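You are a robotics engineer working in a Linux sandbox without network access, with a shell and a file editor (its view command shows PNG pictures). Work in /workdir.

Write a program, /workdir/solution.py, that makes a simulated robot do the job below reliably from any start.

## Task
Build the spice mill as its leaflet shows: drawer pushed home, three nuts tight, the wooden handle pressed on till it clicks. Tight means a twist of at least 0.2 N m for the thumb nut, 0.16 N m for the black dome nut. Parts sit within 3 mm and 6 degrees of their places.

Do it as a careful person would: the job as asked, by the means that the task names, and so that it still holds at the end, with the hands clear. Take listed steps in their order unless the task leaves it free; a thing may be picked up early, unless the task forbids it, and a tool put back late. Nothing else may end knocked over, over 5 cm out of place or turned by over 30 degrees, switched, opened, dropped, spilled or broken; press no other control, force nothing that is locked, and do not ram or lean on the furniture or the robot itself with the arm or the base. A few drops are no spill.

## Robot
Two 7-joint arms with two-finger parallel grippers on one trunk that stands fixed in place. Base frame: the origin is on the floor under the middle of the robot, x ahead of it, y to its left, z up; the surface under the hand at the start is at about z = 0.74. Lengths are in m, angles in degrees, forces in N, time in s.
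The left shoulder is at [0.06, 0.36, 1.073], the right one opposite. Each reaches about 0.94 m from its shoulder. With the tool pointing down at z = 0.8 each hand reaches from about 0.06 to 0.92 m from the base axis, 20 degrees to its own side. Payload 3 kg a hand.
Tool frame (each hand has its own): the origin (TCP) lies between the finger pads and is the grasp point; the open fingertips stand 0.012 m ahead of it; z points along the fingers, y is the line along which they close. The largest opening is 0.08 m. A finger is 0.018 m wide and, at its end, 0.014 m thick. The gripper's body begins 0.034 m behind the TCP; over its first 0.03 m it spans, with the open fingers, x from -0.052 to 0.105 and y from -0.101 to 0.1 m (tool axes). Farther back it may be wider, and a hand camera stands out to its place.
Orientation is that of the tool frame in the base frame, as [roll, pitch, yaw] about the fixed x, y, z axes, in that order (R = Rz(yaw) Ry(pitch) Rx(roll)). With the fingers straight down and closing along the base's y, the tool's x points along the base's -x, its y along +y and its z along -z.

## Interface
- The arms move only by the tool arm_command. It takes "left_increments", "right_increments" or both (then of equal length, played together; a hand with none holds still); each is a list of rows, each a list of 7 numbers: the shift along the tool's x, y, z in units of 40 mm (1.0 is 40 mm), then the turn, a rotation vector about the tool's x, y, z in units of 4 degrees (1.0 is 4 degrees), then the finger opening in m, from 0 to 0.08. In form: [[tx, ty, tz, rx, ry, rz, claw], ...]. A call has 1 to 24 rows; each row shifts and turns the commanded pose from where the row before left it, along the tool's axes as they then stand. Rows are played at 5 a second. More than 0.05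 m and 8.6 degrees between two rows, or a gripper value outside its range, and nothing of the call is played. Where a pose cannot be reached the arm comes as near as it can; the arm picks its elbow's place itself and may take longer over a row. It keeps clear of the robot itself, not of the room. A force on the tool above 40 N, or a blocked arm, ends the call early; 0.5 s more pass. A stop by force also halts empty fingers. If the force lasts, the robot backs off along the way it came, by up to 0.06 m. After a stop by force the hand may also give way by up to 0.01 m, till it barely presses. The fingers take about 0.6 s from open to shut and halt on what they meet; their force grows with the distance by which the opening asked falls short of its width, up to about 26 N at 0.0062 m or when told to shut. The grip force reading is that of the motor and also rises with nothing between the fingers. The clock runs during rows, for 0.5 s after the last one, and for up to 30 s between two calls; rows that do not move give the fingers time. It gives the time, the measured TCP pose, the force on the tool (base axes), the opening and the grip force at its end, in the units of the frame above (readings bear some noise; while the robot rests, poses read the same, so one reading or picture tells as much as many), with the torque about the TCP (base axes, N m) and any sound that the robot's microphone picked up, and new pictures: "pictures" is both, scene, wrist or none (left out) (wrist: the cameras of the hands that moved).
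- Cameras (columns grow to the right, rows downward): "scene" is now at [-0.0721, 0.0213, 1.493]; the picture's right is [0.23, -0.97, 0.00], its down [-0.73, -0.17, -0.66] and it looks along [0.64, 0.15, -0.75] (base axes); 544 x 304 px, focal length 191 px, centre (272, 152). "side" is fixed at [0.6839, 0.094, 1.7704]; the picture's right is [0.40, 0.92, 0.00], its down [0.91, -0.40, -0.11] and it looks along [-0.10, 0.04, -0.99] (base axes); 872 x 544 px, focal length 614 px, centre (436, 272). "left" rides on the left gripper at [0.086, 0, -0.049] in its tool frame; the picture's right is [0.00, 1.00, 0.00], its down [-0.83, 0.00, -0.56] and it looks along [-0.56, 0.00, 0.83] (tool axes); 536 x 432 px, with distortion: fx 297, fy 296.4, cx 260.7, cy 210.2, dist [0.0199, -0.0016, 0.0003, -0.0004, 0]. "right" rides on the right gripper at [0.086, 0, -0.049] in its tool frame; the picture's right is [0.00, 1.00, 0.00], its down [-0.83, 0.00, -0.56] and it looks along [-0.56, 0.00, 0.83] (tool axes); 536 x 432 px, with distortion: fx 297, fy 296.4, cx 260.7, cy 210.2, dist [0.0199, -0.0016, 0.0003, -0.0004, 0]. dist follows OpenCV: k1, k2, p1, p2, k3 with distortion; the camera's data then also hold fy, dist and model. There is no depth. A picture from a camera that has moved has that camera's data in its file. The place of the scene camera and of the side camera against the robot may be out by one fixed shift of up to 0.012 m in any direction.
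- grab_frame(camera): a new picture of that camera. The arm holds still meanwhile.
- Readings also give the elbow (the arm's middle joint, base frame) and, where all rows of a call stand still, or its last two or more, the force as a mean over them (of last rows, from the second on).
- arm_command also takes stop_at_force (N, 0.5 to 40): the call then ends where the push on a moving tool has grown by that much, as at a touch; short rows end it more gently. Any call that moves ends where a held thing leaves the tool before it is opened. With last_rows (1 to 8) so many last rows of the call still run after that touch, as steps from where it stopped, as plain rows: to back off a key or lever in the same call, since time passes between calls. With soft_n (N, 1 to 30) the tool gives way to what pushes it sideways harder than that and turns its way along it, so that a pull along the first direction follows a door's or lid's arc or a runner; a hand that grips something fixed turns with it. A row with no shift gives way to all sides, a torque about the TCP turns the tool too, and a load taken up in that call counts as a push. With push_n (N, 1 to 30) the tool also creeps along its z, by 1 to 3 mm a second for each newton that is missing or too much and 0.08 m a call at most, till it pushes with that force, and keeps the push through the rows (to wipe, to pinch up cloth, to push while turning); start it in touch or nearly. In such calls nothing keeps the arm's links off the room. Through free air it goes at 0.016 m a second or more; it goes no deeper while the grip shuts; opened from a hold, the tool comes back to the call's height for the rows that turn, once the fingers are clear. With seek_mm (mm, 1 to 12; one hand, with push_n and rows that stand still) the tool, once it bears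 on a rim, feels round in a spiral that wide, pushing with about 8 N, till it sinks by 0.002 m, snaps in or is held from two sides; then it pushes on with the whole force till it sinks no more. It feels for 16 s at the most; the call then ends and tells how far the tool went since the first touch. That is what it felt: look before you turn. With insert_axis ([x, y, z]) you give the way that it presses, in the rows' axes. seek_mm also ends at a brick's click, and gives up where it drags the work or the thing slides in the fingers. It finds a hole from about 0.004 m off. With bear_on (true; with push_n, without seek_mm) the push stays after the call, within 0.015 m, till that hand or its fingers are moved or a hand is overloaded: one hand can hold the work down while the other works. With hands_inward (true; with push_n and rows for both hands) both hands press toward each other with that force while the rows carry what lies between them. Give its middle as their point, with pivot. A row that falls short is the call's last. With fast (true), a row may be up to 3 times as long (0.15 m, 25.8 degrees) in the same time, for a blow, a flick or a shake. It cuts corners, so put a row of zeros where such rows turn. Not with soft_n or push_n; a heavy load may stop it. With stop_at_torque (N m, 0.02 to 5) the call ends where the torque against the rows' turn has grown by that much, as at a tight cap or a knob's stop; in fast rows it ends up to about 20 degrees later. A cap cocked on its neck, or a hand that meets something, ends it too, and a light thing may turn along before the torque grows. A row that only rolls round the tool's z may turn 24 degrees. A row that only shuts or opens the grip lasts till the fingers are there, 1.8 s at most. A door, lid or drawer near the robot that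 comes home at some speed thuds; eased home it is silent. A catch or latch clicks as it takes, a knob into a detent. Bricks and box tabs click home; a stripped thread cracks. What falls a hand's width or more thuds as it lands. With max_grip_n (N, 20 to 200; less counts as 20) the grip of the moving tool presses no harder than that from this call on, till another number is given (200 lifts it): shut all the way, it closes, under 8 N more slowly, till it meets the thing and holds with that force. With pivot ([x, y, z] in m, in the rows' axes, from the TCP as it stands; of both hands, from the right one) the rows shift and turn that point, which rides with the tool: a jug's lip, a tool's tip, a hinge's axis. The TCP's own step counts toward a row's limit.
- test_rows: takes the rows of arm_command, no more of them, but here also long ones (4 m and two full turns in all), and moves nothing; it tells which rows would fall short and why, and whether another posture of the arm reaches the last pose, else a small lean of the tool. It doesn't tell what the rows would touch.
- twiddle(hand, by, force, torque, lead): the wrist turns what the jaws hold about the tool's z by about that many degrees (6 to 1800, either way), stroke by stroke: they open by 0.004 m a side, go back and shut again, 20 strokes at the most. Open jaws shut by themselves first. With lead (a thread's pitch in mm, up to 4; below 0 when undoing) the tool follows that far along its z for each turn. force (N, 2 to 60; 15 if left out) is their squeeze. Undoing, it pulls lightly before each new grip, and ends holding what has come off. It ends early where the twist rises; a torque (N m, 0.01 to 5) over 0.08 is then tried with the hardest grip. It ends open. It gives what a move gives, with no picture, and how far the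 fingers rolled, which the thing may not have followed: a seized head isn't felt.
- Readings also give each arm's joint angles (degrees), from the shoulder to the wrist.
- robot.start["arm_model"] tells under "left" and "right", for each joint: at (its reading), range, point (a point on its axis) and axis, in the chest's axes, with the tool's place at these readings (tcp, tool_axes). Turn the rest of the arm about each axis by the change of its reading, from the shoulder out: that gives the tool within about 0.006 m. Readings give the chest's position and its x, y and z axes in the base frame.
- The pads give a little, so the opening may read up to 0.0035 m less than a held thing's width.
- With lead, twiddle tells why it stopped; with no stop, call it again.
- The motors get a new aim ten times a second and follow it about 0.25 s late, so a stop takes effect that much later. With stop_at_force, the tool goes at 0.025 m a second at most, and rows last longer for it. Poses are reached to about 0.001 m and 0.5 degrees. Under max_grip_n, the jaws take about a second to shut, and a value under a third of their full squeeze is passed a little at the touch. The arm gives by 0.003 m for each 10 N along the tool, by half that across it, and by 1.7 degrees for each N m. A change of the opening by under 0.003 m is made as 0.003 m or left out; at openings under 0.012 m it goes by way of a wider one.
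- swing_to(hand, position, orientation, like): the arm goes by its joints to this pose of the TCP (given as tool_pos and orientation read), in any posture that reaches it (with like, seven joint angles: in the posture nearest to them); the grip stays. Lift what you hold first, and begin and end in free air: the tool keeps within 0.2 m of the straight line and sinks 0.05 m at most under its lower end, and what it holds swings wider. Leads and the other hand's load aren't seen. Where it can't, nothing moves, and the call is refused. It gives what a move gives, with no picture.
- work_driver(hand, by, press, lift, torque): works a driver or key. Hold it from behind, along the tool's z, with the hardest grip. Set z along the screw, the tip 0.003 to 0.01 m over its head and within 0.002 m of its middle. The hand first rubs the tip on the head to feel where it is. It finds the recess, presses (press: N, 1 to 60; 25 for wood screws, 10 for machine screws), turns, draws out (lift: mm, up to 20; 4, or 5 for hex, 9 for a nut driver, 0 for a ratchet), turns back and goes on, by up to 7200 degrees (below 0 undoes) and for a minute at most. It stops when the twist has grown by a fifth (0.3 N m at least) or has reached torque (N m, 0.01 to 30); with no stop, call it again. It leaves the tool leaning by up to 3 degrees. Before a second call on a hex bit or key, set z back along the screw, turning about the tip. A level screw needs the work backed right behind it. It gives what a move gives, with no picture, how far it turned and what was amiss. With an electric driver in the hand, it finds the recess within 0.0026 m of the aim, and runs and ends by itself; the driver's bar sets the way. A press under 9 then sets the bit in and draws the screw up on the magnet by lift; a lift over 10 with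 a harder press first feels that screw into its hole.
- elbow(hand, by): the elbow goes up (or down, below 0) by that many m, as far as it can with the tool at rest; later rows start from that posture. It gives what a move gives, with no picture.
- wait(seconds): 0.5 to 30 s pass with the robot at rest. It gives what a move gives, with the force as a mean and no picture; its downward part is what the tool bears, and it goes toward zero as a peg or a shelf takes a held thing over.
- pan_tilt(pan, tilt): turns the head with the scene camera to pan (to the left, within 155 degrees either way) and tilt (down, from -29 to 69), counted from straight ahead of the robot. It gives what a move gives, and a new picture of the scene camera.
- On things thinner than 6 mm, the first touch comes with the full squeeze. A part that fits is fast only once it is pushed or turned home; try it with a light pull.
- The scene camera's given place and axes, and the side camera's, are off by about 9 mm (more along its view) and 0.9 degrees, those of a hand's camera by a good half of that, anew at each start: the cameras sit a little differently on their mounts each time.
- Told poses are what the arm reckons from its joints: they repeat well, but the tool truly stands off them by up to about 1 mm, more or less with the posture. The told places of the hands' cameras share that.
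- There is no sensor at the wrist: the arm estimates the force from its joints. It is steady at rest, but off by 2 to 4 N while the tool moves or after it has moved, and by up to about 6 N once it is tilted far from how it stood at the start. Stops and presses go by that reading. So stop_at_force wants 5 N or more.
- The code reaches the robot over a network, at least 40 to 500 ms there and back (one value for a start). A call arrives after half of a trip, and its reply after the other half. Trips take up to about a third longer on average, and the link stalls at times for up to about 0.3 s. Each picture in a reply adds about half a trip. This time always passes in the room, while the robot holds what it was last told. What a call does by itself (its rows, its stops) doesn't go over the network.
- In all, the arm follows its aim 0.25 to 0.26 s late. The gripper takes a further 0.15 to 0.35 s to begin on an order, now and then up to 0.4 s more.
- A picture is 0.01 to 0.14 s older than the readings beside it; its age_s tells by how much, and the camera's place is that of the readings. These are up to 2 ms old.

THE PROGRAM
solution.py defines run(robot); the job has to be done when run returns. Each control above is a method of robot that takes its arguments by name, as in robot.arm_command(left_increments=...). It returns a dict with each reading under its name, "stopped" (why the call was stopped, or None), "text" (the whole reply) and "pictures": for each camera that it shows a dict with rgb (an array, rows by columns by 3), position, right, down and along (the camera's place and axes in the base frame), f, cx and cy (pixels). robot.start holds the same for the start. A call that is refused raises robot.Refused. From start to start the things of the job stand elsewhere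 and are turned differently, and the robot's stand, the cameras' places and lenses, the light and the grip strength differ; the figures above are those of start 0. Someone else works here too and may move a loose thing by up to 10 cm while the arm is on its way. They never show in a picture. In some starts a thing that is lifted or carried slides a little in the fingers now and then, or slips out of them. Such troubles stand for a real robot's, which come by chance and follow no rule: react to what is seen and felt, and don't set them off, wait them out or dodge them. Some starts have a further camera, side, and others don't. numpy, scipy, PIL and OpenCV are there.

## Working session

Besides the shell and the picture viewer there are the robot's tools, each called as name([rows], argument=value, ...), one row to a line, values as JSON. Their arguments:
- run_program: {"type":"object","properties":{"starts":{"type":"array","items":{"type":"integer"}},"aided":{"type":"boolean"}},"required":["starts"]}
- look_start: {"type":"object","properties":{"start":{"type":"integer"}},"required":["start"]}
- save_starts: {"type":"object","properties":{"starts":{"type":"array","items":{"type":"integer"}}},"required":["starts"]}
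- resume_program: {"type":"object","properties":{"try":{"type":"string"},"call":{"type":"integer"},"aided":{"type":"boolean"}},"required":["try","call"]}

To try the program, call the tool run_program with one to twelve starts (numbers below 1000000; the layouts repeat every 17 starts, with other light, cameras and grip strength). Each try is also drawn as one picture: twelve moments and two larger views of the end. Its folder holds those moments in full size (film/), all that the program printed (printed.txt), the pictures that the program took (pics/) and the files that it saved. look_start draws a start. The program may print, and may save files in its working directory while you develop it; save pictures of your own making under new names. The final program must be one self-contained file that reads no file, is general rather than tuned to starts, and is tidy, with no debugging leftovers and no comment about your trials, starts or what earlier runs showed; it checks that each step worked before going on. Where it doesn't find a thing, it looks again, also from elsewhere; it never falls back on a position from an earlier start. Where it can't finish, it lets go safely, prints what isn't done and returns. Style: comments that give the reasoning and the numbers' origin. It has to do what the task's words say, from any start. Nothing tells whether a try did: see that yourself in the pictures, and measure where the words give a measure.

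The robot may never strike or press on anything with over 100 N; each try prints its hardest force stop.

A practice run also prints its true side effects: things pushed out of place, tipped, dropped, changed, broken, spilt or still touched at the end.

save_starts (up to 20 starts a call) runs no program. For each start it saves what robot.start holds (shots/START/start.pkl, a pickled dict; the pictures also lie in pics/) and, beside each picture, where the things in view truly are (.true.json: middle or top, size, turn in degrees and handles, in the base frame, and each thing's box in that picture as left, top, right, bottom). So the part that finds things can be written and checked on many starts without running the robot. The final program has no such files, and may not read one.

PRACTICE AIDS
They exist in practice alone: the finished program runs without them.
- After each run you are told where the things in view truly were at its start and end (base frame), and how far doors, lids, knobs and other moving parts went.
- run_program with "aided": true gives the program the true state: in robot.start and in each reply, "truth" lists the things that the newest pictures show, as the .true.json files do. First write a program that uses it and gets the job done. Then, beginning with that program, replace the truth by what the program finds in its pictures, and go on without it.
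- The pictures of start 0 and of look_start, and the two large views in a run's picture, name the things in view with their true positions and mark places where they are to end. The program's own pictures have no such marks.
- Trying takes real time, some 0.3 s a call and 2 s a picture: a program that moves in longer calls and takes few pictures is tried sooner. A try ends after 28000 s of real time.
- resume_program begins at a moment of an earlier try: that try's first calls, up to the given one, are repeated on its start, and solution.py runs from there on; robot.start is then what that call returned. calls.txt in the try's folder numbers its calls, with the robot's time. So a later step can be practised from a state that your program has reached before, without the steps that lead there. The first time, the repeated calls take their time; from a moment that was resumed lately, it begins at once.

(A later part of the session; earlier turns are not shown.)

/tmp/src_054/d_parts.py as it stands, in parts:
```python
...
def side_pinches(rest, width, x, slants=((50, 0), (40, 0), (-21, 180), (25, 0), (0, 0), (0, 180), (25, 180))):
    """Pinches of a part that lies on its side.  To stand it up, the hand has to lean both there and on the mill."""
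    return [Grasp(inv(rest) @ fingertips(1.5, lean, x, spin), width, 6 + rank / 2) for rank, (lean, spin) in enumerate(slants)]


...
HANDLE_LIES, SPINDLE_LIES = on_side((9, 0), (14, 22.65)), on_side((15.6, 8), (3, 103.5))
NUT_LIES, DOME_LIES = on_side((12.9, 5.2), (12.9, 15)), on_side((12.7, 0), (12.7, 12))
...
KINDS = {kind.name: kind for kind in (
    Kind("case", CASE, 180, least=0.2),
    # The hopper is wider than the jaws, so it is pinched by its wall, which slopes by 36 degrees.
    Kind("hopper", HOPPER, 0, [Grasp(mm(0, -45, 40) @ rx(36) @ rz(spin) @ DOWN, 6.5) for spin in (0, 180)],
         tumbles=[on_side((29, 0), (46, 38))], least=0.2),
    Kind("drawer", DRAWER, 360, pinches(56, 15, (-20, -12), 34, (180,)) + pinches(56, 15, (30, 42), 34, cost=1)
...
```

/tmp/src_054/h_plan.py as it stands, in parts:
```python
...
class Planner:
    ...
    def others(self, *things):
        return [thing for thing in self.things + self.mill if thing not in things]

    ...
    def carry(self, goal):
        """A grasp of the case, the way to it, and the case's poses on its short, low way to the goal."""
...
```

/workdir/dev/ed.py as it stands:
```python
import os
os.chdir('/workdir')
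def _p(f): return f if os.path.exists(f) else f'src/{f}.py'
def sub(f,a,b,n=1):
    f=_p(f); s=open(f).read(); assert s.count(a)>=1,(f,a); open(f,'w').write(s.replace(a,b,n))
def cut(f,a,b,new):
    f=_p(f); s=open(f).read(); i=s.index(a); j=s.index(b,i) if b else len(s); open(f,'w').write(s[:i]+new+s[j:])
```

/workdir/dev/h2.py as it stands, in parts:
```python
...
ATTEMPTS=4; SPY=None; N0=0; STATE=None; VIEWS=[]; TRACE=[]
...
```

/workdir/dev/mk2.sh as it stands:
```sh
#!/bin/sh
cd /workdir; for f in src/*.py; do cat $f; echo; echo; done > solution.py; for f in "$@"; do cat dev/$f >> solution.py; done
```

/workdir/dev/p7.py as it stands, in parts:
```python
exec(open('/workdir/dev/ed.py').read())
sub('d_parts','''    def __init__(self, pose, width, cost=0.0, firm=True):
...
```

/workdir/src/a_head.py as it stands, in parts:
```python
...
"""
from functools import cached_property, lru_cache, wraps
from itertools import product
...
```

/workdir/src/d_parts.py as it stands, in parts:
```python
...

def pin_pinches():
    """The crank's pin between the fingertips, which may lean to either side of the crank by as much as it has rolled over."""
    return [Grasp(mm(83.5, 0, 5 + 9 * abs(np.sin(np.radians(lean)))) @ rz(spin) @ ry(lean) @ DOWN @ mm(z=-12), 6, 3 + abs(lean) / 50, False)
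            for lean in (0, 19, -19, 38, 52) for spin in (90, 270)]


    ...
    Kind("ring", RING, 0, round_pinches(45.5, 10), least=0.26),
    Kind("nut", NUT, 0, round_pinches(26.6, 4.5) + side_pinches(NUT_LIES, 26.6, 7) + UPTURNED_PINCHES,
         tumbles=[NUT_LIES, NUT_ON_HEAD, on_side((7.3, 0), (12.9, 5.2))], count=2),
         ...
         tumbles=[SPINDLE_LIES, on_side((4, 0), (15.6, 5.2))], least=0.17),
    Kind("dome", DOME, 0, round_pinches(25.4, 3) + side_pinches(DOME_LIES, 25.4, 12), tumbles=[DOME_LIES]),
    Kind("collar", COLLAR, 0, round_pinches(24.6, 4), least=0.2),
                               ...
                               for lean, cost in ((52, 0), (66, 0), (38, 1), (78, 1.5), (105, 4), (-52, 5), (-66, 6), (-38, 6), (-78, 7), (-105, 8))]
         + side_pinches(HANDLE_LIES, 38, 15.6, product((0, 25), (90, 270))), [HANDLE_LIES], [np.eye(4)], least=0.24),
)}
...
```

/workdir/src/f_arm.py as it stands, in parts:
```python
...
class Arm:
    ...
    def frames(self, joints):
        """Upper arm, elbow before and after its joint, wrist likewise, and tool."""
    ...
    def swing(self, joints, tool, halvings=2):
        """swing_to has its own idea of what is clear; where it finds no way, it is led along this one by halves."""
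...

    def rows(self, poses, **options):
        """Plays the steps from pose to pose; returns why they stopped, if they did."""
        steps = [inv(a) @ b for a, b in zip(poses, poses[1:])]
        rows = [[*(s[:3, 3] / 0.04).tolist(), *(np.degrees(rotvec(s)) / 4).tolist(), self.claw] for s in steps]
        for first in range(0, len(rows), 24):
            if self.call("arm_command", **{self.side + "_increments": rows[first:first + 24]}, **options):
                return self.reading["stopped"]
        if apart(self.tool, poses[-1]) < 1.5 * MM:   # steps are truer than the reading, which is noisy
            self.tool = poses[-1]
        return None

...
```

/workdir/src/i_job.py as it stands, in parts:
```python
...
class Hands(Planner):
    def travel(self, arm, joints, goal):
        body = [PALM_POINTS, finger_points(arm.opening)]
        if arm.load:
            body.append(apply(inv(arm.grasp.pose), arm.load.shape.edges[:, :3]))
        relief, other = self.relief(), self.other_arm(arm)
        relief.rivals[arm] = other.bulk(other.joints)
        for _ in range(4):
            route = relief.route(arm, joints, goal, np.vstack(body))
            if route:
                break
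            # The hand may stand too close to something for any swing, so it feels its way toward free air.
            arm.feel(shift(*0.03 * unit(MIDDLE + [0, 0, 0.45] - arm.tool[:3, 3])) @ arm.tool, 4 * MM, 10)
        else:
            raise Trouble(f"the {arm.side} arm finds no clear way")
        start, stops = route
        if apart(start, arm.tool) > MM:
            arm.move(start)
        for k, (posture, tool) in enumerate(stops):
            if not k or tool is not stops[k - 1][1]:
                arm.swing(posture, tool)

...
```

```bash
cd /workdir; cat > /tmp/e5.py <<'EOF'
exec(open('/workdir/dev/ed.py').read())
sub('f_arm','''    def rows(self, poses, **options):''','''    def carry(self, joints, tool):
        """The same swing in stages of 4 cm.  In one go it reaches 0.6 m/s, and a part that slips is flung among the others."""
        track = self.frames(np.linspace(self.joints, joints, 20))[-1][:, :3, 3]
        for stage in np.linspace(self.joints, joints, 2 + int(norm(np.diff(track, axis=0), axis=1).sum() / 0.04))[1:-1]:
            with suppress(Refusal):
                self.swing(stage, self.frames(stage)[-1], 0)
        self.swing(joints, tool)

    def rows(self, poses, **options):''')
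sub('a_head','from functools','from contextlib import suppress\nfrom functools')
sub('i_job','                arm.swing(posture, tool)','                (arm.carry if arm.load else arm.swing)(posture, tool)')
sub('d_parts','''def pin_pinches():''','''def end_pinches(rest, length, x):
    """A round part that has rolled against something is free at its two ends."""
    return side_pinches(rest, length, x, product((0, 25, -21, 50), (90, 270)))


def pin_pinches():''')
sub('d_parts','side_pinches(NUT_LIES, 26.6, 7) + UPTURNED','side_pinches(NUT_LIES, 26.6, 7) + end_pinches(NUT_LIES, 15, 2.3) + UPTURNED')
sub('d_parts','side_pinches(DOME_LIES, 25.4, 12),','side_pinches(DOME_LIES, 25.4, 12) + end_pinches(DOME_LIES, 22, 11),')
sub('d_parts','side_pinches(HANDLE_LIES, 38, 15.6, product((0, 25), (90, 270)))','end_pinches(HANDLE_LIES, 38, 15.6)')
EOF
python3 /tmp/e5.py; cat dev/emb.py; ls runs/054_start107; grep -n "examined\|^==" runs/054_start107/log.txt | tail -14
```

```text
# emb.py RUN STEP -> o_state.py (for resume_program)
import sys,glob,pickle,zlib,base64
d=glob.glob(f'/workdir/runs/{sys.argv[1]}*')[0]; b=open(f'{d}/state{sys.argv[2]}.pkl','rb').read(); n=pickle.loads(b)['n']
open('/workdir/dev/o_state.py','w').write(f"import zlib,base64\nSTATE=pickle.loads(zlib.decompress(base64.b64decode({base64.b64encode(zlib.compress(b))!r})))\nN0={n}\n")
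print('resume at',n); print(*open(d+'/calls.txt').read().split('\n')[n-3:n+3],sep='\n')
calls.txt
film
film.png
log.txt
pics
printed.txt
solution.py
state0.pkl
state1.pkl
state2.pkl
state3.pkl
state4.pkl
state5.pkl
state6.pkl
trace.pkl
views.pkl
52:== #147 t=296 bar
61:== #164 t=328 nut
68:== #220 t=397 nut
69:  #227 examined nut err [0.1, 0.5, 0.5] tilt 0/0 heading 0
76:== #281 t=490 nut
78:  #284 examined nut err [0.1, 0.9, 0.5] tilt 0/0 heading 0
110:== #354 t=756 nut
111:  #361 examined nut err [-0.5, 1.6, -0.1] tilt 90/90 heading 11
115:== #408 t=825 nut
116:  #414 examined nut err [-0.5, 1.6, -0.1] tilt 90/90 heading 11
120:== #460 t=908 nut
121:  #466 examined nut err [-0.3, 1.6, -0.1] tilt 90/90 heading 11
125:== #512 t=999 nut
126:  #521 examined nut err [-0.4, 1.5, -0.1] tilt 90/90 heading 10
```

```bash
cd /workdir/dev; python3 emb.py 054_start107 6; cat >> o_state.py <<'EOF'
_i=Planner.__init__
def _init(s,r): _i(s,r); s.upset={KINDS['nut']}
Planner.__init__=_init; ATTEMPTS=2
EOF
./mk2.sh h2.py o_state.py
```

```text
resume at 354
352 754.0 s arm_command
353 756.3 s arm_command
354 756.4 s grab_frame
355 758.9 s swing_to
356 760.4 s arm_command
357 760.5 s grab_frame
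```

resume_program(try="054_start107", call=354, aided=true)

```text
start 107: the program ran to its end; ended at 1357 s after 276 calls; force stops 0; side effects: none; picture: runs/055_start107/film.png
truly, at the start (base frame, m): mill case middle [0.51, -0.015, 0.802], turned 1.0 degrees; mill drawer middle [0.415, 0.21, 0.758], turned -95.0 degrees; grinding ring middle [0.662, 0.349, 0.751], turned -114.0 degrees; mill spindle middle [0.556, 0.363, 0.792], turned -174.0 degrees; copper hopper middle [0.693, 0.13, 0.76], turned -175.0 degrees; bridge bar middle [0.626, -0.148, 0.758], turned -91.0 degrees; nylon washer middle [0.741, -0.121, 0.756], turned -91.0 degrees; steel collar middle [0.642, 0.22, 0.748], turned -61.0 degrees; red crank middle [0.725, -0.074, 0.751], turned -149.0 degrees; thumb nut middle [0.411, 0.472, 0.747], turned -54.0 degrees; thumb nut middle [0.764, 0.282, 0.747], turned 68.0 degrees; black dome nut middle [0.531, 0.206, 0.751], turned 154.0 degrees; wooden crank handle middle [0.642, 0.044, 0.753], turned 69.0 degrees; spindle holder middle [0.505, 0.35, 0.749], turned -90.0 degrees; brass post middle [0.5, -0.319, 0.787], turned -90.0 degrees; mill parts rest middle [0.681, -0.149, 0.747], turned -91.0 degrees
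truly, at the end (base frame, m): mill case middle [0.464, -0.045, 0.802], turned -60.0 degrees; mill drawer middle [0.479, -0.071, 0.77], turned -60.0 degrees; grinding ring middle [0.463, -0.044, 0.807], turned -159.0 degrees; mill spindle middle [0.464, -0.044, 0.843], turned 141.0 degrees; copper hopper middle [0.464, -0.045, 0.824], turned 124.0 degrees; bridge bar middle [0.463, -0.045, 0.849], turned -60.0 degrees; nylon washer middle [0.463, -0.045, 0.855], turned -73.0 degrees; steel collar middle [0.642, 0.22, 0.748], turned -61.0 degrees; red crank middle [0.725, -0.074, 0.751], turned -149.0 degrees; thumb nut middle [0.495, -0.099, 0.86], turned 85.0 degrees; thumb nut middle [0.432, 0.01, 0.86], turned 51.0 degrees; black dome nut middle [0.531, 0.206, 0.751], turned 154.0 degrees; wooden crank handle middle [0.531, -0.023, 0.752], turned -134.0 degrees; brass post middle [0.5, -0.363, 0.787], turned -90.0 degrees; brass post middle [0.5, -0.319, 0.787], turned -90.0 degrees; brass post middle [0.5, -0.407, 0.787], turned -90.0 degrees
Attempt 1 at the nut failed: the nut slipped out of the fingers.
Attempt 1 at the washer failed: the washer slipped out of the fingers.
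Attempt 2 at the washer failed: no washer is in sight.
Not done: washer, collar, crank, dome, handle 630 calls, t=1357, cpu 1152
```

```bash
cd /workdir; grep -v "twiddle left.*170.0\|twiddle right.*170.0" runs/055_start107/log.txt | cut -c1-190
```

```text
== #354 t=758 nut
  #361 examined nut err [-0.7, 1.7, -0.1] tilt 90/90 heading 11
   #364 measure nutx1 1v edge 0.57 col 0.77 ok err [0.1, 0.6, -0.1] tilt 90/90
    #366 feel short 1.6
  #368 took nut right lean 10 width 15.0 cost 1.6
   #380 measure nutx1 1v edge 0.62 col 0.91 ok err [-0.7, 1.6, -0.1] tilt 90/90
  #380 set down
  #389 examined nut err [-0.6, 1.4, -0.1] tilt 90/90 heading 91
   #392 measure nutx1 1v edge 0.69 col 0.91 ok err [-0.6, -0.2, -0.1] tilt 90/90
  #396 took nut left lean 25 width 25.8 cost 0.4
    #397 arm_command left [-0.6, 2.4, 0.7] stopped in row 6 (left hand): the held thing left the tool; the commanded pose is now the measured one  
PRINT Attempt 1 at the nut failed: the nut slipped out of the fingers.
   #443 measure casex7 5v edge 0.62 col 0.60 ok err [-0.5, 2.0, 0.2] yaw 0.5 tilt 0/0
  #443 survey missing ['handle'] [ 0.463 -0.043] -60
== #443 t=913 nut
  #451 examined nut err [-0.2, 1.8, 0.5] tilt 180/180 heading -1
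   #454 measure nutx1 1v edge 0.68 col 0.72 ok err [-0.4, 2.1, 0.5] tilt 180/180
  #458 took nut left lean 0 width 26.1 cost 0.3
    #488 feel short 3.4
   #491 measure nutx1 1v edge 0.70 col 0.64 ok err [-0.6, 2.1, 0.5] tilt 0/0
  #491 set down
   #493 measure nutx1 1v edge 0.84 col 0.78 ok err [-0.8, 1.2, 0.5] tilt 0/0
  #497 took nut right lean 0 width 26.4 cost 0.5
   #505 measure casex7 1v edge 0.54 col 0.39 ok err [-0.2, 1.6, 0.3] yaw 0.5 tilt 0/0
   #505 in hand [1.3, 0.2, -0.8] [0.0, 0.0, 0.0] ev 0.22 err [-0.1, 1.9, 0.3] tilt 0/0
    #507 feel short 6.9
    #510 feel short 8.3
    #513 feel short 2.9
   #516 measure casex8 1v edge 0.59 col 0.41 ok err [-0.5, 1.5, -0.4] yaw 0.6 tilt 0/0
   #516 measure nutx1 1v edge 0.86 col 0.65 ok err [-0.4, 1.6, 0.2] tilt 0/0
   inspect nut [0.8, 0.3, 6.1]
   #518 measure casex8 1v edge 0.65 col 0.46 ok err [-0.7, 1.9, -0.1] yaw 0.5 tilt 0/0
   #518 measure nutx1 1v edge 0.71 col 0.78 ok err [-0.8, 1.9, -0.2] tilt 0/0
   inspect nut [0.8, 0.0, 5.4]
    #520 feel short 1.5
    #558 twiddle right [0.1, 1.1, -1.5] the twist at the wrist rose to the torque asked for  135.0
    #561 twiddle right [1.1, -0.3, -0.3] the twist at the wrist rose to the torque asked for  1.0
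   #564 measure casex8 1v edge 0.70 col 0.73 ok err [-0.8, 1.8, -0.2] yaw -0.3 tilt 0/0
   #564 measure nutx1 1v edge 0.65 col 0.81 ok err [-0.2, 2.1, -0.4] tilt 0/0
   inspect nut [0.4, 0.1, -0.7]
== #564 t=1254 washer
   #567 measure washerx1 1v edge 0.73 col 0.65 ok err [-0.9, 2.0, 0.0] tilt 0/0
  #571 took washer right lean 0 width 24.3 cost 1.6
    #581 swing_to right [0.8, 2.2, -1.0] stopped (right hand): the held thing left the tool; the commanded pose is now the measured one  
PRINT Attempt 1 at the washer failed: the washer slipped out of the fingers.
   #629 measure casex8 5v edge 0.61 col 0.57 ok err [-1.2, 2.3, -0.2] yaw -0.2 tilt 0/0
  #629 survey missing ['washer', 'handle'] [ 0.463 -0.043] -60
== #629 t=1335 washer
PRINT Attempt 2 at the washer failed: no washer is in sight.
PRINT Not done: washer, collar, crank, dome, handle 630 calls, t=1357, cpu 1152
```

```bash
cd /workdir; ls; wc -l src/*; cat dev/mk2.sh; cat dev/h2.py
```

```text
cache
dev
pics
runs
shots
solution.py
src
start0
tt.py
    29 src/a_head.py
    96 src/b_geom.py
   167 src/c_shape.py
   183 src/d_parts.py
   156 src/e_view.py
   154 src/e_wfit.py
   148 src/e_xfind.py
   214 src/f_arm.py
   146 src/g_room.py
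   244 src/h_plan.py
   303 src/i_job.py
   295 src/j_build.py
  2135 total
#!/bin/sh
cd /workdir; for f in src/*.py; do cat $f; echo; echo; done > solution.py; for f in "$@"; do cat dev/$f >> solution.py; done


# ---- dev harness: logs belief against truth
import pickle, time, traceback, builtins
LOG = open('log.txt', 'w')
def L(*a): builtins.print(*a, file=LOG, flush=True)
def print(*a): L('PRINT', *a); builtins.print(*a)
NM={'case':'mill case','drawer':'mill drawer','ring':'grinding ring','spindle':'mill spindle','hopper':'copper hopper','bar':'bridge bar','washer':'nylon washer','collar':'steel collar','crank':'red crank','nut':'thumb nut','dome':'black dome nut','handle':'wooden crank handle','rest':'mill parts rest','holder':'spindle holder'}
class Spy:
    def __init__(s, r): s.r=r; s.start=r.start; s.Refused=r.Refused; s.n=N0; s.pics={}; s.truth=[]; s.last=r.start
    def __getattr__(s, k):
        def f(**kw):
            try: R=getattr(s.r,k)(**kw)
            except s.Refused as e: L('REFUSED',k,e); raise
            s.n+=1
            if R.get('truth'): s.truth=R['truth']
            if k!='grab_frame': s.last=R
            else: s.pics[kw['camera']]=s.pics.get(kw['camera'],0)+1
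            h=kw.get('hand') or ('left' if 'left_increments' in kw else 'right')
            st=R.get('stopped')
            if k!='grab_frame': TRACE.append((s.n,k,h,R[h+'_joint angles'],R[h+'_tool_pos'],R[h+'_elbow'],R[h+'_contact_force'],kw.get('like'),st))
            if k=='twiddle' or (st and 'force on the tool changed' not in st) or R.get('heard') or 'push_n' in kw:
                L(f'    #{s.n}',k,h,R.get(h+'_contact_force'),st and st[:110],R.get('heard') or '',R.get('fingers rolled',''))
            return R
        return f
def vs(spy, t, frame=None):
    c=[x for x in spy.truth if x['name']==NM[t.name]]
    if not c: return 'no truth'
    x=min(c,key=lambda x:norm(np.array(x['centre'])-t.middle)); d=(t.middle-x['centre'])*1e3
    out=f"err {d.round(1).tolist()}"
    if t.kind.period: out+=f" yaw {wrap(yaw_of(t.pose)-x['yaw'],t.kind.period):.1f}"
    return out+f" tilt {tilt_of(t.pose):.0f}/{x['tilt']}"
def wrapm(cls, name, after):
    old=getattr(cls,name)
    def f(self,*a,**k):
        r=old(self,*a,**k); after(self,r,*a,**k); return r
    setattr(cls,name,f)
ATTEMPTS=4; SPY=None; N0=0; STATE=None; VIEWS=[]; TRACE=[]
def m_after(self,r,things,views,*a,**k):
    if len(views)>1 and r and things[0].name!='case': return
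    e=[evidence(things,views,self.others(*things),t) for t in(1,0)]
    L(f'   #{SPY.n} measure {things[0].name}x{len(things)} {len(views)}v edge {e[0]:.2f} col {e[1]/(e[0]+1e-9):.2f} {"ok" if r else "NO"}',vs(SPY,things[0]))
wrapm(Builder,'measure',m_after)
def yaws():
    t={x['name']:x['yaw'] for x in SPY.truth}; d,s,c,m=(t.get(n,np.nan) for n in('black dome nut','mill spindle','red crank','mill case'))
    return f'd-s {wrap(d-s):.0f} s-c {wrap(s-c,90):.0f} c-m {wrap(c-m):.0f}'
wrapm(Builder,'examine',lambda s,r,p: L(f'  #{SPY.n} examined {p.name}',vs(SPY,p),f'heading {yaw_of(p.pose@ry(-45)):.0f}'))
wrapm(Builder,'see_crank',lambda s,r,*a: L('   crank',round(s.crank_heading,1),yaws()))
wrapm(Builder,'inspect',lambda s,r,arm,step: L('   inspect',step.kind.name,r.round(1).tolist()))
wrapm(Builder,'survey',lambda s,r: L(f'  #{SPY.n} survey missing',[k.name for k in KINDS.values() if sum(t.kind is k for t in s.others())<k.count],s.case[:2,3].round(3),round(yaw_of(s.case))))
wrapm(Builder,'take',lambda s,r,part,grasp,way: L(f'  #{SPY.n} took {part.name} {r.side} lean {tilt_of(r.tool@DOWN):.0f} width {r.opening*1e3:.1f} cost {way.cost:.1f}'))
wrapm(Builder,'set_down',lambda s,r,*a: L(f'  #{SPY.n} set down'))
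wrapm(Builder,'case_move',lambda s,r: L('  case move',r and (r[2][-1][:2,3].round(3),round(yaw_of(r[2][-1])),r[1].arm.side)))
wrapm(Arm,'feel',lambda s,r,*a,**k: r>.0005 and L(f'    #{SPY.n} feel short {r*1e3:.1f}'))
_fit=fit
def fit(things,views,doubt,others=(),frame=None):
    T=things[0].pose; _fit(things,views,doubt,others,frame)
    if len(views)==1:
        VIEWS.append((SPY.n,views[0].arm.side,views[0].pose,[(t.name,t.pose) for t in things],T,dict(opening=views[0].arm.opening,others=[(t.name,t.pose) for t in others])))
        if frame is not None and any(a.load is things[0] for a in B.arms):
            D=inv(frame)@things[0].pose@inv(T)@frame; L(f'   #{SPY.n} in hand',(D[:3,3]*1e3).round(1).tolist(),np.degrees(rotvec(D)).round(1).tolist(),f'ev {evidence(things,views,others):.2f}',vs(SPY,things[0]))
def keep(self,step):
    st=dict(n=SPY.n,things=[(t.name,t.pose) for t in self.things],mill=[(t.name,t.pose) for t in self.mill],table=self.table,scenery=self.scenery,
            arms=[(a.mount,a.cast,a.cameras,a.claw,a.shoulder) for a in self.arms],step=STEPS.index(step))
    pickle.dump(st,open(f'state{st["step"]}.pkl','wb'))
_build=Builder.build
def build(self,step):
    L(f'== #{SPY.n} t={SPY.last["t"]:.0f}',step.kind.name)
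    if not self.failures: keep(self,step)
    return _build(self,step)
Builder.build=build
_rows=Arm.rows
def rows(self,poses,**k):
    r=_rows(self,poses,**k)
    if len(poses) in(6,8) and self.claw==0 and not self.load and not k and len(B.mill)==12: L(f'    #{SPY.n} wrench',round(B.mill[-1].turned),np.dot(self.reading.get(B.other_arm(self).side+'_mean force',[0,0,0]),B.fitted('crank').pose[:3,1]*.0835).round(2),self.joints.round().astype(int).tolist())
    return r
Arm.rows=rows
wrapm(Builder,'move_case',lambda s,r,*a: L('  case moved',s.case[:2,3].round(3),round(yaw_of(s.case),1)))
TOPPLE={}
_take=Builder.take
def take(self,part,grasp,way):
    arm=_take(self,part,grasp,way)
    if part.name in TOPPLE:
        a,z=TOPPLE.pop(part.name); R=self.relief()
        if a: self.go(cheapest(R.way(arm,[shift(*arm.tool[:3,3])@mm(z=z)@rz(h)@ry(a)@DOWN],.06) for h in HEADINGS))
        else: arm.move(mm(z=z)@arm.tool)
        arm.claw=.06; arm.load=None; arm.rows([arm.tool]*6); arm.move(mm(z=30)@arm.tool); raise Trouble('test drop')
    return arm
Builder.take=take
def run(robot):
    global SPY,B
    SPY=Spy(robot); B=Builder(SPY); left=list(STEPS); t0=time.process_time()
    try:
        if STATE:
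            B.things,B.mill=([Thing(KINDS[n],T) for n,T in STATE[k]] for k in('things','mill')); B.table,B.scenery=STATE['table'],STATE['scenery']
            for a,x in zip(B.arms,STATE['arms']): a.mount,a.cast,a.cameras,a.claw,a.shoulder=x
            left=left[STATE['step']:]
        while left and B.persist(left[0]): left.pop(0)
        B.rest()
        print("Not done: " + ", ".join(step.kind.name for step in left) if left else "The mill is built.", f'{SPY.n} calls, t={SPY.last["t"]:.0f}, cpu {time.process_time()-t0:.0f}')
    except Exception: print(traceback.format_exc()[-900:])
    pickle.dump(VIEWS,open('views.pkl','wb')); pickle.dump(TRACE,open('trace.pkl','wb'))
```

```bash
cd /workdir; cat src/i_job.py src/j_build.py 2>/dev/null | head -400
```

```text
# ---------------------------------------------------------------------------
# Looking and handling.
# ---------------------------------------------------------------------------

# The left camera's x and y, how far it looks up from straight down, and where to; the right one mirrors it.
SURVEY = [(0.34, 0.31, 8, 15), (0.44, 0.31, 12, 25), (0.52, 0.31, 26, 80), (0.56, 0.31, 14, 25), (0.65, 0.31, 28, 55),
          (0.65, 0.28, 34, 5), (0.63, 0.15, 40, 0), (0.63, 0.11, 26, -45), (0.55, 0.11, 18, -90), (0.46, 0.11, 18, -125),
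          (0.42, 0.13, 15, -60)]


class Hands(Planner):
    def travel(self, arm, joints, goal):
        body = [PALM_POINTS, finger_points(arm.opening)]
        if arm.load:
            body.append(apply(inv(arm.grasp.pose), arm.load.shape.edges[:, :3]))
        relief, other = self.relief(), self.other_arm(arm)
        relief.rivals[arm] = other.bulk(other.joints)
        for _ in range(4):
            route = relief.route(arm, joints, goal, np.vstack(body))
            if route:
                break
            # The hand may stand too close to something for any swing, so it feels its way toward free air.
            arm.feel(shift(*0.03 * unit(MIDDLE + [0, 0, 0.45] - arm.tool[:3, 3])) @ arm.tool, 4 * MM, 10)
        else:
            raise Trouble(f"the {arm.side} arm finds no clear way")
        start, stops = route
        if apart(start, arm.tool) > MM:
            arm.move(start)
        for k, (posture, tool) in enumerate(stops):
            if not k or tool is not stops[k - 1][1]:
                (arm.carry if arm.load else arm.swing)(posture, tool)

    def park(self, arm):
        if apart(arm.tool, arm.park) > 0.01:
            self.travel(arm, arm.park_joints, arm.park)

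    def go(self, way, alone=True):
        if not way:
            raise Trouble("no hand has room to get there")
        if alone:
            self.park(self.other_arm(way.arm))
        self.travel(way.arm, way.joints, way.hover)
        if not way.arm.load:
            way.arm.grip(way.opening)
        return way.arm

    def glance(self, tools):
        """The view, in a list, from whichever of these poses a hand gets to most easily; no view if it gets to none."""
        relief = self.relief()
        way = cheapest(relief.way(arm, [tool], 0.08) for tool in tools for arm in self.arms)
        return [self.go(way).look()] if way else []

    def scan(self):
        """Pictures of the whole table by both hand cameras, from other places after each failure."""
        views, aside = [], 0.02 * np.sin(2.4 * self.failures)
        for arm in self.arms:
            self.park(self.other_arm(arm))
            own, relief = [], self.relief()
            for x, y, lean, heading in SURVEY:
                camera = shift(x + aside, y * arm.outward, 1.11) @ rz(heading * arm.outward + 500 * aside) @ ry(-lean)
                way = relief.way(arm, [camera @ DOWN @ rz(90) @ inv(CAMERA)], 0.08)
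                if way:
                    own.append(self.go(way).look())
            if arm.cast is None:
                calibrate(arm, own)
            views += own
        return views

    def measure(self, things, views, doubt, frame=None):
        """Fits things to the views as one; returns whether they are borne out there."""
        before = [thing.pose for thing in things]
        fit(things, views, doubt, self.others(*things), frame)
        seen = evidence(things, views, self.others(*things), 0.5) > CONVINCING
        for thing, T in zip(things, before):
            thing.pose = thing.pose if seen else T
        return seen

    def survey(self):
        """Keeps what is still where it was, finds what is not, and maps the rest."""
        views = self.scan()
        finder, held = Finder(views, self.rests, self.table), [arm.load for arm in self.arms if arm.load]
        # What may have tumbled is found afresh, and now and then all is, but for what is stuck on the mill, where the finder does not look.
        self.things = [thing for thing in self.things
                       if (self.failures % 3 < 2 and thing.kind not in self.upset or thing.middle[2] > TABLE + 0.06)
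                       and self.measure([thing], nearest_views(views, thing), thing.doubt)]
        if not (self.mill and self.measure(self.mill, nearest_views(views, self.mill[0]), self.mill[0].doubt)):
            self.find_mill(finder)
        for kind in KINDS.values():
            for _ in range(kind.count - sum(thing.kind is kind for thing in self.others() + held)):
                self.things += filter(None, [finder.find(kind, self.others())])
        self.check_last(finder)
        self.table, self.scenery = scenery(views, self.others())
        if len(self.mill) == 1:
            self.find_opening(views)

    def check_last(self, finder):
        """The part fitted last may have come off again; then it shows better on the table than on the mill."""
        last = self.mill[-1]
        stray = len(self.mill) > 1 and finder.find(last.kind, self.others())
        if stray:
            on_mill, on_table = (evidence([thing], nearest_views(finder.views, thing), self.others(last)) for thing in (last, stray))
            if on_table > on_mill:
                self.mill.pop()
                self.things.append(stray)

    def find_mill(self, finder):
        case = finder.find(KINDS["case"], self.things)
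        if not case:
            raise Trouble("the case is not in sight")
        if self.mill and case.pose[:3, 0] @ self.case[:3, 0] < 0:   # it is taken not to have been turned about
            case.pose = case.pose @ rz(180)
        self.mill = [case] + [Thing(part.kind, case.pose @ inv(self.case) @ part.pose) for part in self.mill[1:]]

    def find_opening(self, views):
        """Turns the case's +x to its open end.  Where the views show neither end well, a hand goes to look at one."""
        ends = self.case @ rz([0, 180])
        for lean in 48, 40, 55, 33:
            votes = np.array([openness(end, views, self.things) for end in ends])
            if np.ptp(votes) > 1:
                self.mill[0].pose = ends[votes.argmax()]
                return
            cameras = [(end, end @ mm(72, 0, 24) @ rz(aside) @ ry(lean) @ mm(z=260) @ DOWN) for end in ends for aside in (-25, 0, 25)]
            views = views + self.glance(camera @ rz(spin) @ inv(CAMERA) for end, camera in cameras for spin in (0, 90, 180, 270)
                                        if not hidden(apply(end, END_WALL), camera[:3, 3], self.things).any())
        raise Trouble("the case's open end is not in sight")

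    def measure_mill(self, views, *held):
        """An arm misjudges its own height by up to 1 mm, so to each view the mill may stand a little high or low."""
        level = shift(z=TABLE - self.case[2, 3])
        for part in self.mill:
            part.pose = level @ part.pose
        self.things += held   # what the hand holds hides a piece of the mill
        seen = self.measure(self.mill, views, (2, 2, 0.8, 0, 0, 1.5))
        self.things = [thing for thing in self.things if thing not in held]
        if not seen:
            raise Trouble("the mill is not where it was")

    def examine(self, part):
        """Close looks from three sides tell in which of several ways a part lies."""
        views, rests, others = [], self.rests(part.kind), self.others(part)
        for headings in HEADINGS.reshape(3, -1)[:, 2:6]:
            views += self.glance(shift(*part.middle) @ rz(heading) @ ry(lean) @ DOWN @ mm(z=-100) for heading in headings for lean in (0, 30, 50))
        place = min((part.pose @ inv(rest) for rest in rests), key=tilt_of)
        guesses = [guess for rest in rests for guess in swivelled(Thing(part.kind, shift(*place[:2, 3], TABLE) @ rz(yaw_of(place)) @ rest))]
        for guess in guesses:
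            fit([guess], views, 1.3 * guess.doubt, others)
        part.pose = max(part, *guesses, key=lambda guess: evidence([guess], views, others, 0.5)).pose
        if part.name == "nut" and not 20 < tilt_of(part.pose) < 160:
            # Either way up its outline is much the same, so the neck's rim decides: it scores 0.3, a plain top 0.05.
            neck = Thing(NECK, shift(*part.middle[:2], TABLE))
            part.pose = neck.pose @ NUT_ON_HEAD if evidence([neck], views, others, 1) > 0.14 else neck.pose
        if not self.measure([part], views, part.doubt):
            raise Trouble(f"the {part.name} is not where it was")

    def take(self, part, grasp, way):
        """Looks at the part from close by, grips it and checks the grip by its width."""
        arm, held = self.go(way), inv(part.pose) @ way.tool
        if not self.measure([part], [arm.look()], np.where(np.isin(np.arange(6), (0, 1, 5)), 1.5, 0.3) * part.doubt):
            raise Trouble(f"the {part.name} is not where it was")
        tool = part.pose @ held
        self.touched = part.kind
        self.used.append(grasp)
        arm.exit = grasp.opening, tool @ HOVER
        arm.move(tool @ mm(z=-40))
        if arm.feel(tool, 3 * MM, 8) > 2.5 * MM and arm.feel(tool, 2 * MM, 10) > 2.5 * MM:
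            raise Trouble(f"the fingers met something on their way to the {part.name}")
        if abs(arm.grip(0) - grasp.width + MM) > 2.5 * MM:
            raise Trouble(f"the fingers closed to {arm.opening / MM:.1f} mm, which is not the {part.name}'s width")
        self.things.remove(part)
        arm.load, arm.grasp, arm.exit = part, grasp, None
        arm.move(mm(z=20) @ arm.tool, 6 * MM)
        return arm

    @staticmethod
    def let_go(arm):
        """Opens the fingers a little and draws them back along themselves."""
        arm.load, arm.exit = None, (arm.grasp.opening, arm.tool @ HOVER)
        arm.leave()

    def set_down(self, arm, places):
        """Puts what the hand holds on the table, at the first of the places that it can reach."""
        part, relief = arm.load, self.relief()
        way = next(filter(None, (self.to_goal(relief, arm, [(T, 0) for T in poses], arm.grasp, LIFT) for poses in places)), None)
        self.go(way)
        arm.feel(mm(z=-1) @ way.tool)
        part.pose = way.tool @ inv(arm.grasp.pose)
        self.things.append(part)
        self.let_go(arm)
        if not self.measure([part], [arm.look()], (4, 4, 0, 0, 0, part.doubt[5])):
            raise Trouble(f"the {part.name} is not where it was put")

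    def set_aside(self, part, helps=lambda: True):
        """Moves a part to a place where that helps, if there is one; returns whether it did."""
        start = part.pose
        for poses in self.spare_places(part) if self.can_take(part) else ():
            goals = []
            for part.pose in poses:
                goals += [(part.pose, 0)] if helps() else []
            part.pose = start
            plan = self.transfer(part, goals, LIFT)
            if plan:
                self.set_down(self.take(part, *plan), [[T for T, _ in goals]])
                return True
        return False

    def turn_over(self, nut):
        """Stands a nut that is on its head upright, by passing it from one hand to the other."""
        relief, upright = self.relief(nut), nut.kind.grasps[0]
        plans = [(grasp, self.to_part(relief, arm, nut, grasp)) for grasp in UPTURNED_PINCHES for arm in self.arms]
        giver = self.take(nut, *min(plans, key=lambda plan: plan[0].cost + plan[1].cost if plan[1] else np.inf))
        _, offer, way = self.to_handover(relief, giver, upright) or (0, None, None)
        self.go(offer).move(offer.tool)
        taker = self.go(way, alone=False)
        taker.exit = upright.opening, way.hover
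        taker.move(way.tool @ mm(z=-25))
        if taker.feel(way.tool, 3 * MM, 8) > 3 * MM or abs(taker.grip(0) - upright.width + MM) > 2.5 * MM:
            raise Trouble("the hands did not meet at the nut")
        taker.load, taker.grasp, taker.exit = nut, upright, None
        self.let_go(giver)
        self.set_down(taker, self.spare_places(nut))

    def fetch(self, step):
        """Takes a part of the step's kind.  One that no hand can bring straight to the mill
        is first put down where a hand can, and parts that are in the way are set aside."""
        for _ in range(4):
            parts, (goals, back) = self.loose(step.kind.name), self.goals(step)
            for part in parts:
                if len({round(tilt_of(rest)) for rest in self.rests(part.kind)}) > 1 and part.middle[2] < TABLE + 0.06:
                    self.examine(part)
                if tilt_of(part.pose) > 160:
                    self.turn_over(part)
                plan = self.transfer(part, goals, back, step.swivel)
                if plan:
                    return self.take(part, *plan)
            if not parts:
                # Only the crank is long and light enough to lie on a small part and hide it.
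                any(self.set_aside(crank) for crank in self.loose("crank") if crank.middle[2] > TABLE + 14 * MM)
                raise Trouble(f"no {step.kind.name} is in sight")
            near = sorted((thing for thing in self.things if thing.kind.grasps and thing is not part),
                          key=lambda thing: apart(thing.pose, part.pose))[:3]
            if not (self.set_aside(part, lambda: self.transfer(part, goals, back, step.swivel))
                    or any(self.set_aside(thing, lambda: self.can_take(part)) for thing in near
                           if not self.can_take(part) and self.can_take(part, thing))):
                break
        raise Trouble(f"no hand can get at the {step.kind.name}")

    def insert(self, arm, step):
        """Brings the held part to the mill, sees where both are, and feels the part in."""
        part, (goals, back) = arm.load, self.goals(step)
        way = self.to_goal(self.relief(), arm, goals, arm.grasp, back, step.swivel)
        if not way:
            raise Trouble(f"there is no room to fit the {part.name}")
        base = self.fitted(step.on)
        goal = inv(base.pose) @ way.tool @ inv(arm.grasp.pose)
        self.go(way)
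        view = arm.look()
        part.pose = arm.tool @ inv(arm.grasp.pose)
        self.measure_mill([view], part)
        # The pads fix the part along their closing line; it can only have slid between them, or drooped, the more the
        # farther from its middle it is held.  A view from the side tells little along the line of sight, which is x here.
        droop = 1.5 + norm(part.middle[:2] - arm.tool[:2, 3]) / (25 * MM)
        trust = 1 if view.eye[2] > part.middle[2] + 0.03 else 0.35
        fit([part], [view], (2 * trust, 0.3, 2, 0.3, droop * trust, 0.3), self.mill, arm.tool @ ry(30))
        if base.name == "crank":   # from the side its droop shows well, but not its heading
            fit([base], [view], (0.3, 0.3, 1.5, 1, 4, 0.7), [part, *self.others(base)], base.pose)
        held, part.pose = inv(part.pose) @ arm.tool, base.pose @ goal
        arm.exit = arm.grasp.opening, shift(*back + 6 * MM * unit(back)) @ part.pose @ held
        self.feel_in(arm, step, part.pose, held, back)
        self.mill.append(part)
        self.let_go(arm)

    def feel_in(self, arm, step, goal, held, back):
        """Presses the part toward its goal; where it meets a rim, tries again a little to one side or turned."""
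        outward, sideways = unit(back), self.case[:3, 1]

        def aim(angle, gap):
            return shift(*MM * nudge @ [np.cross(sideways, outward), sideways] + gap * outward) @ goal @ rz(angle) @ held

        def swivel(end, gap):
            if end != angle:
                arm.rows([arm.tool, *aim(np.linspace(angle, end, 2 + int(abs(end - angle) / 4)), gap)])
            return end

        def press():
            arm.feel(aim(angle, -1.5 * MM))
            return (arm.tool - aim(angle, 0))[:3, 3] @ outward

        tries, angle, gap, least = [(np.zeros(2), step.sweeps[0])], 0, norm(back) + 2 * MM, np.inf
        while tries:
            nudge, (first, last) = tries.pop(0)
            arm.move(aim(angle, gap + 3 * MM), 8 * MM)
            angle = swivel(first, gap + 3 * MM)
            gap = press()
            if first != last and 3 * MM < gap < norm(back) - 5 * MM:
                angle = swivel(last, gap - 1.5 * MM)   # which makes the arm bear on it with 5 N
                gap = press()
            if gap < step.sunk:
                swivel(0 if first != last else angle, 0.5 * MM)
                return
            arm.move(shift(*3 * MM * outward) @ arm.tool, 4 * MM)
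            if gap < least - 4 * MM:   # it has met a deeper rim, and the search begins anew from here
                least, tries = gap, list(product([nudge, *nudge + step.nudges], step.sweeps))[1:]
        raise Trouble(f"the {step.kind.name} does not go on")
# ---------------------------------------------------------------------------
# The job.  Each piece of work may be begun anew after a failure: it first
# looks at how far things have got.
# ---------------------------------------------------------------------------

ATTEMPTS = 6
THREAD = 2160            # the nuts take six turns of 1 mm
STROKE = 170             # of the wrist, in degrees
ARM_OF_CRANK = 0.0835    # from the spindle to the pin


class Builder(Hands):
    near = None    # the arm that has just let go of a part on the mill
    finished = 0   # how many pieces of work on that part are done

    def inspect(self, arm, step):
        """Looks at the mill; returns how far the step's part is from its seat, in mm along the seat's axes."""
        view, part = arm.look(), self.fitted(step.kind.name)
        self.measure_mill([view])
        if not self.measure([part], [view], step.slack, part.pose):
            raise Trouble(f"the {part.name} does not show on the mill")
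        return (inv(self.fitted(step.on).pose @ step.seat) @ part.pose)[:3, 3] / MM

    def settle_case(self):
        """Moves the case if the drawer or the hands lack room where it stands."""
        for _ in range(3):
            move = self.case_move()
            if not move:
                return
            self.move_case(*move)

    def move_case(self, grasp, way, path):
        arm = self.go(way)
        arm.grip(0)
        self.measure_mill([arm.look()])
        tool = self.case @ grasp.pose
        arm.exit = 0, tool @ HOVER
        arm.move(tool @ mm(z=-20))
        if arm.feel(tool) > 2 * MM or abs(arm.grip(0.08) - grasp.width) > 4 * MM:
            raise Trouble("the fingers found no hold in the case")
        # One run of rows that ends as high as it began, since the arm sags under the case.
        stops = [tool, *(T @ grasp.pose for T in path)]
        stopped = arm.rows([tool] + [T for a, b in zip(stops, stops[1:]) for T in steps_to(a, b, 6 * MM)] + stops[-1:] * 2)
        self.mill[0].pose = arm.tool @ inv(grasp.pose) if stopped else path[-1]
        arm.exit = 0, arm.tool @ HOVER
        arm.leave()
        if stopped:
            raise Trouble(f"the case did not get to its place: {stopped}")
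        self.measure_mill([arm.look()])

    def push_drawer(self, step):
        drawer = self.fitted("drawer")
        knob = (inv(self.case) @ drawer.pose @ mm(64.5))[0, 3] / MM
        way = self.to_knob(self.relief(drawer), knob)
        arm = self.go(way)
        start, end = (inv(self.case) @ T for T in (way.hover @ inv(HOVER), way.tool))
        for pushes in range(4):
            # From in front a picture gives the drawer's depth to 3 mm only, so the push goes on till it
            # is stopped, or else so far beyond home that the case slides.
            if self.inspect(arm, step)[0] < 4 and pushes:
                drawer.pose = self.case @ step.seat
                return
            arm.exit = 0, self.case @ start @ HOVER
            arm.move(self.case @ start)
            arm.exit = 0, self.case @ end @ HOVER
            drawer.pose = self.case @ shift(max(0, arm.feel(self.case @ mm(-3.5) @ end, 3 * MM, 15) - 5 * MM)) @ step.seat
            arm.move(shift(*6 * MM * self.case[:3, 0]) @ arm.tool)
            arm.leave()
        raise Trouble("the drawer is not home")

    def screw(self, way, step, tighten, alone=True):
        """Sets the fingers round a nut, has it tightened, and checks that it is at its seat."""
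        arm, nut, grasp = self.go(way, alone), self.fitted(step.kind.name), KINDS["nut"].grasps[0]
        held = inv(self.case @ step.seat) @ way.tool
        self.inspect(arm, step)
        tool = self.case @ mm(z=max(0, THREAD - nut.turned) / 360) @ step.seat @ held
        arm.exit = grasp.opening, tool @ HOVER
        arm.move(tool @ mm(z=-30))
        if arm.feel(tool, 3 * MM, 8) > 3 * MM:
            raise Trouble(f"the fingers met something on their way to the {nut.name}")
        tight = tighten(arm, nut)
        nut.pose = self.case @ step.seat
        arm.exit = grasp.opening, arm.tool @ HOVER
        arm.leave()
        height = self.inspect(arm, step)[2]   # good to about 1.5 mm
        if height > 2.5 or not tight:
            nut.turned = min(nut.turned, THREAD - 360 * np.clip(height, 0, 6))
            raise Trouble(f"the {nut.name} is not tight on its seat")
        nut.pose = self.case @ step.seat
        return arm

    @staticmethod
    def wind_back(arm):
        """Rolls the open fingers back for a stroke that keeps the last joint from the ends of its range:
        there the arm swings its elbow sideways, and there may be a wall."""
        arm.grip(KINDS["nut"].grasps[0].opening)
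        back = arm.signs[6] * arm.joints[6] + STROKE / 2
```

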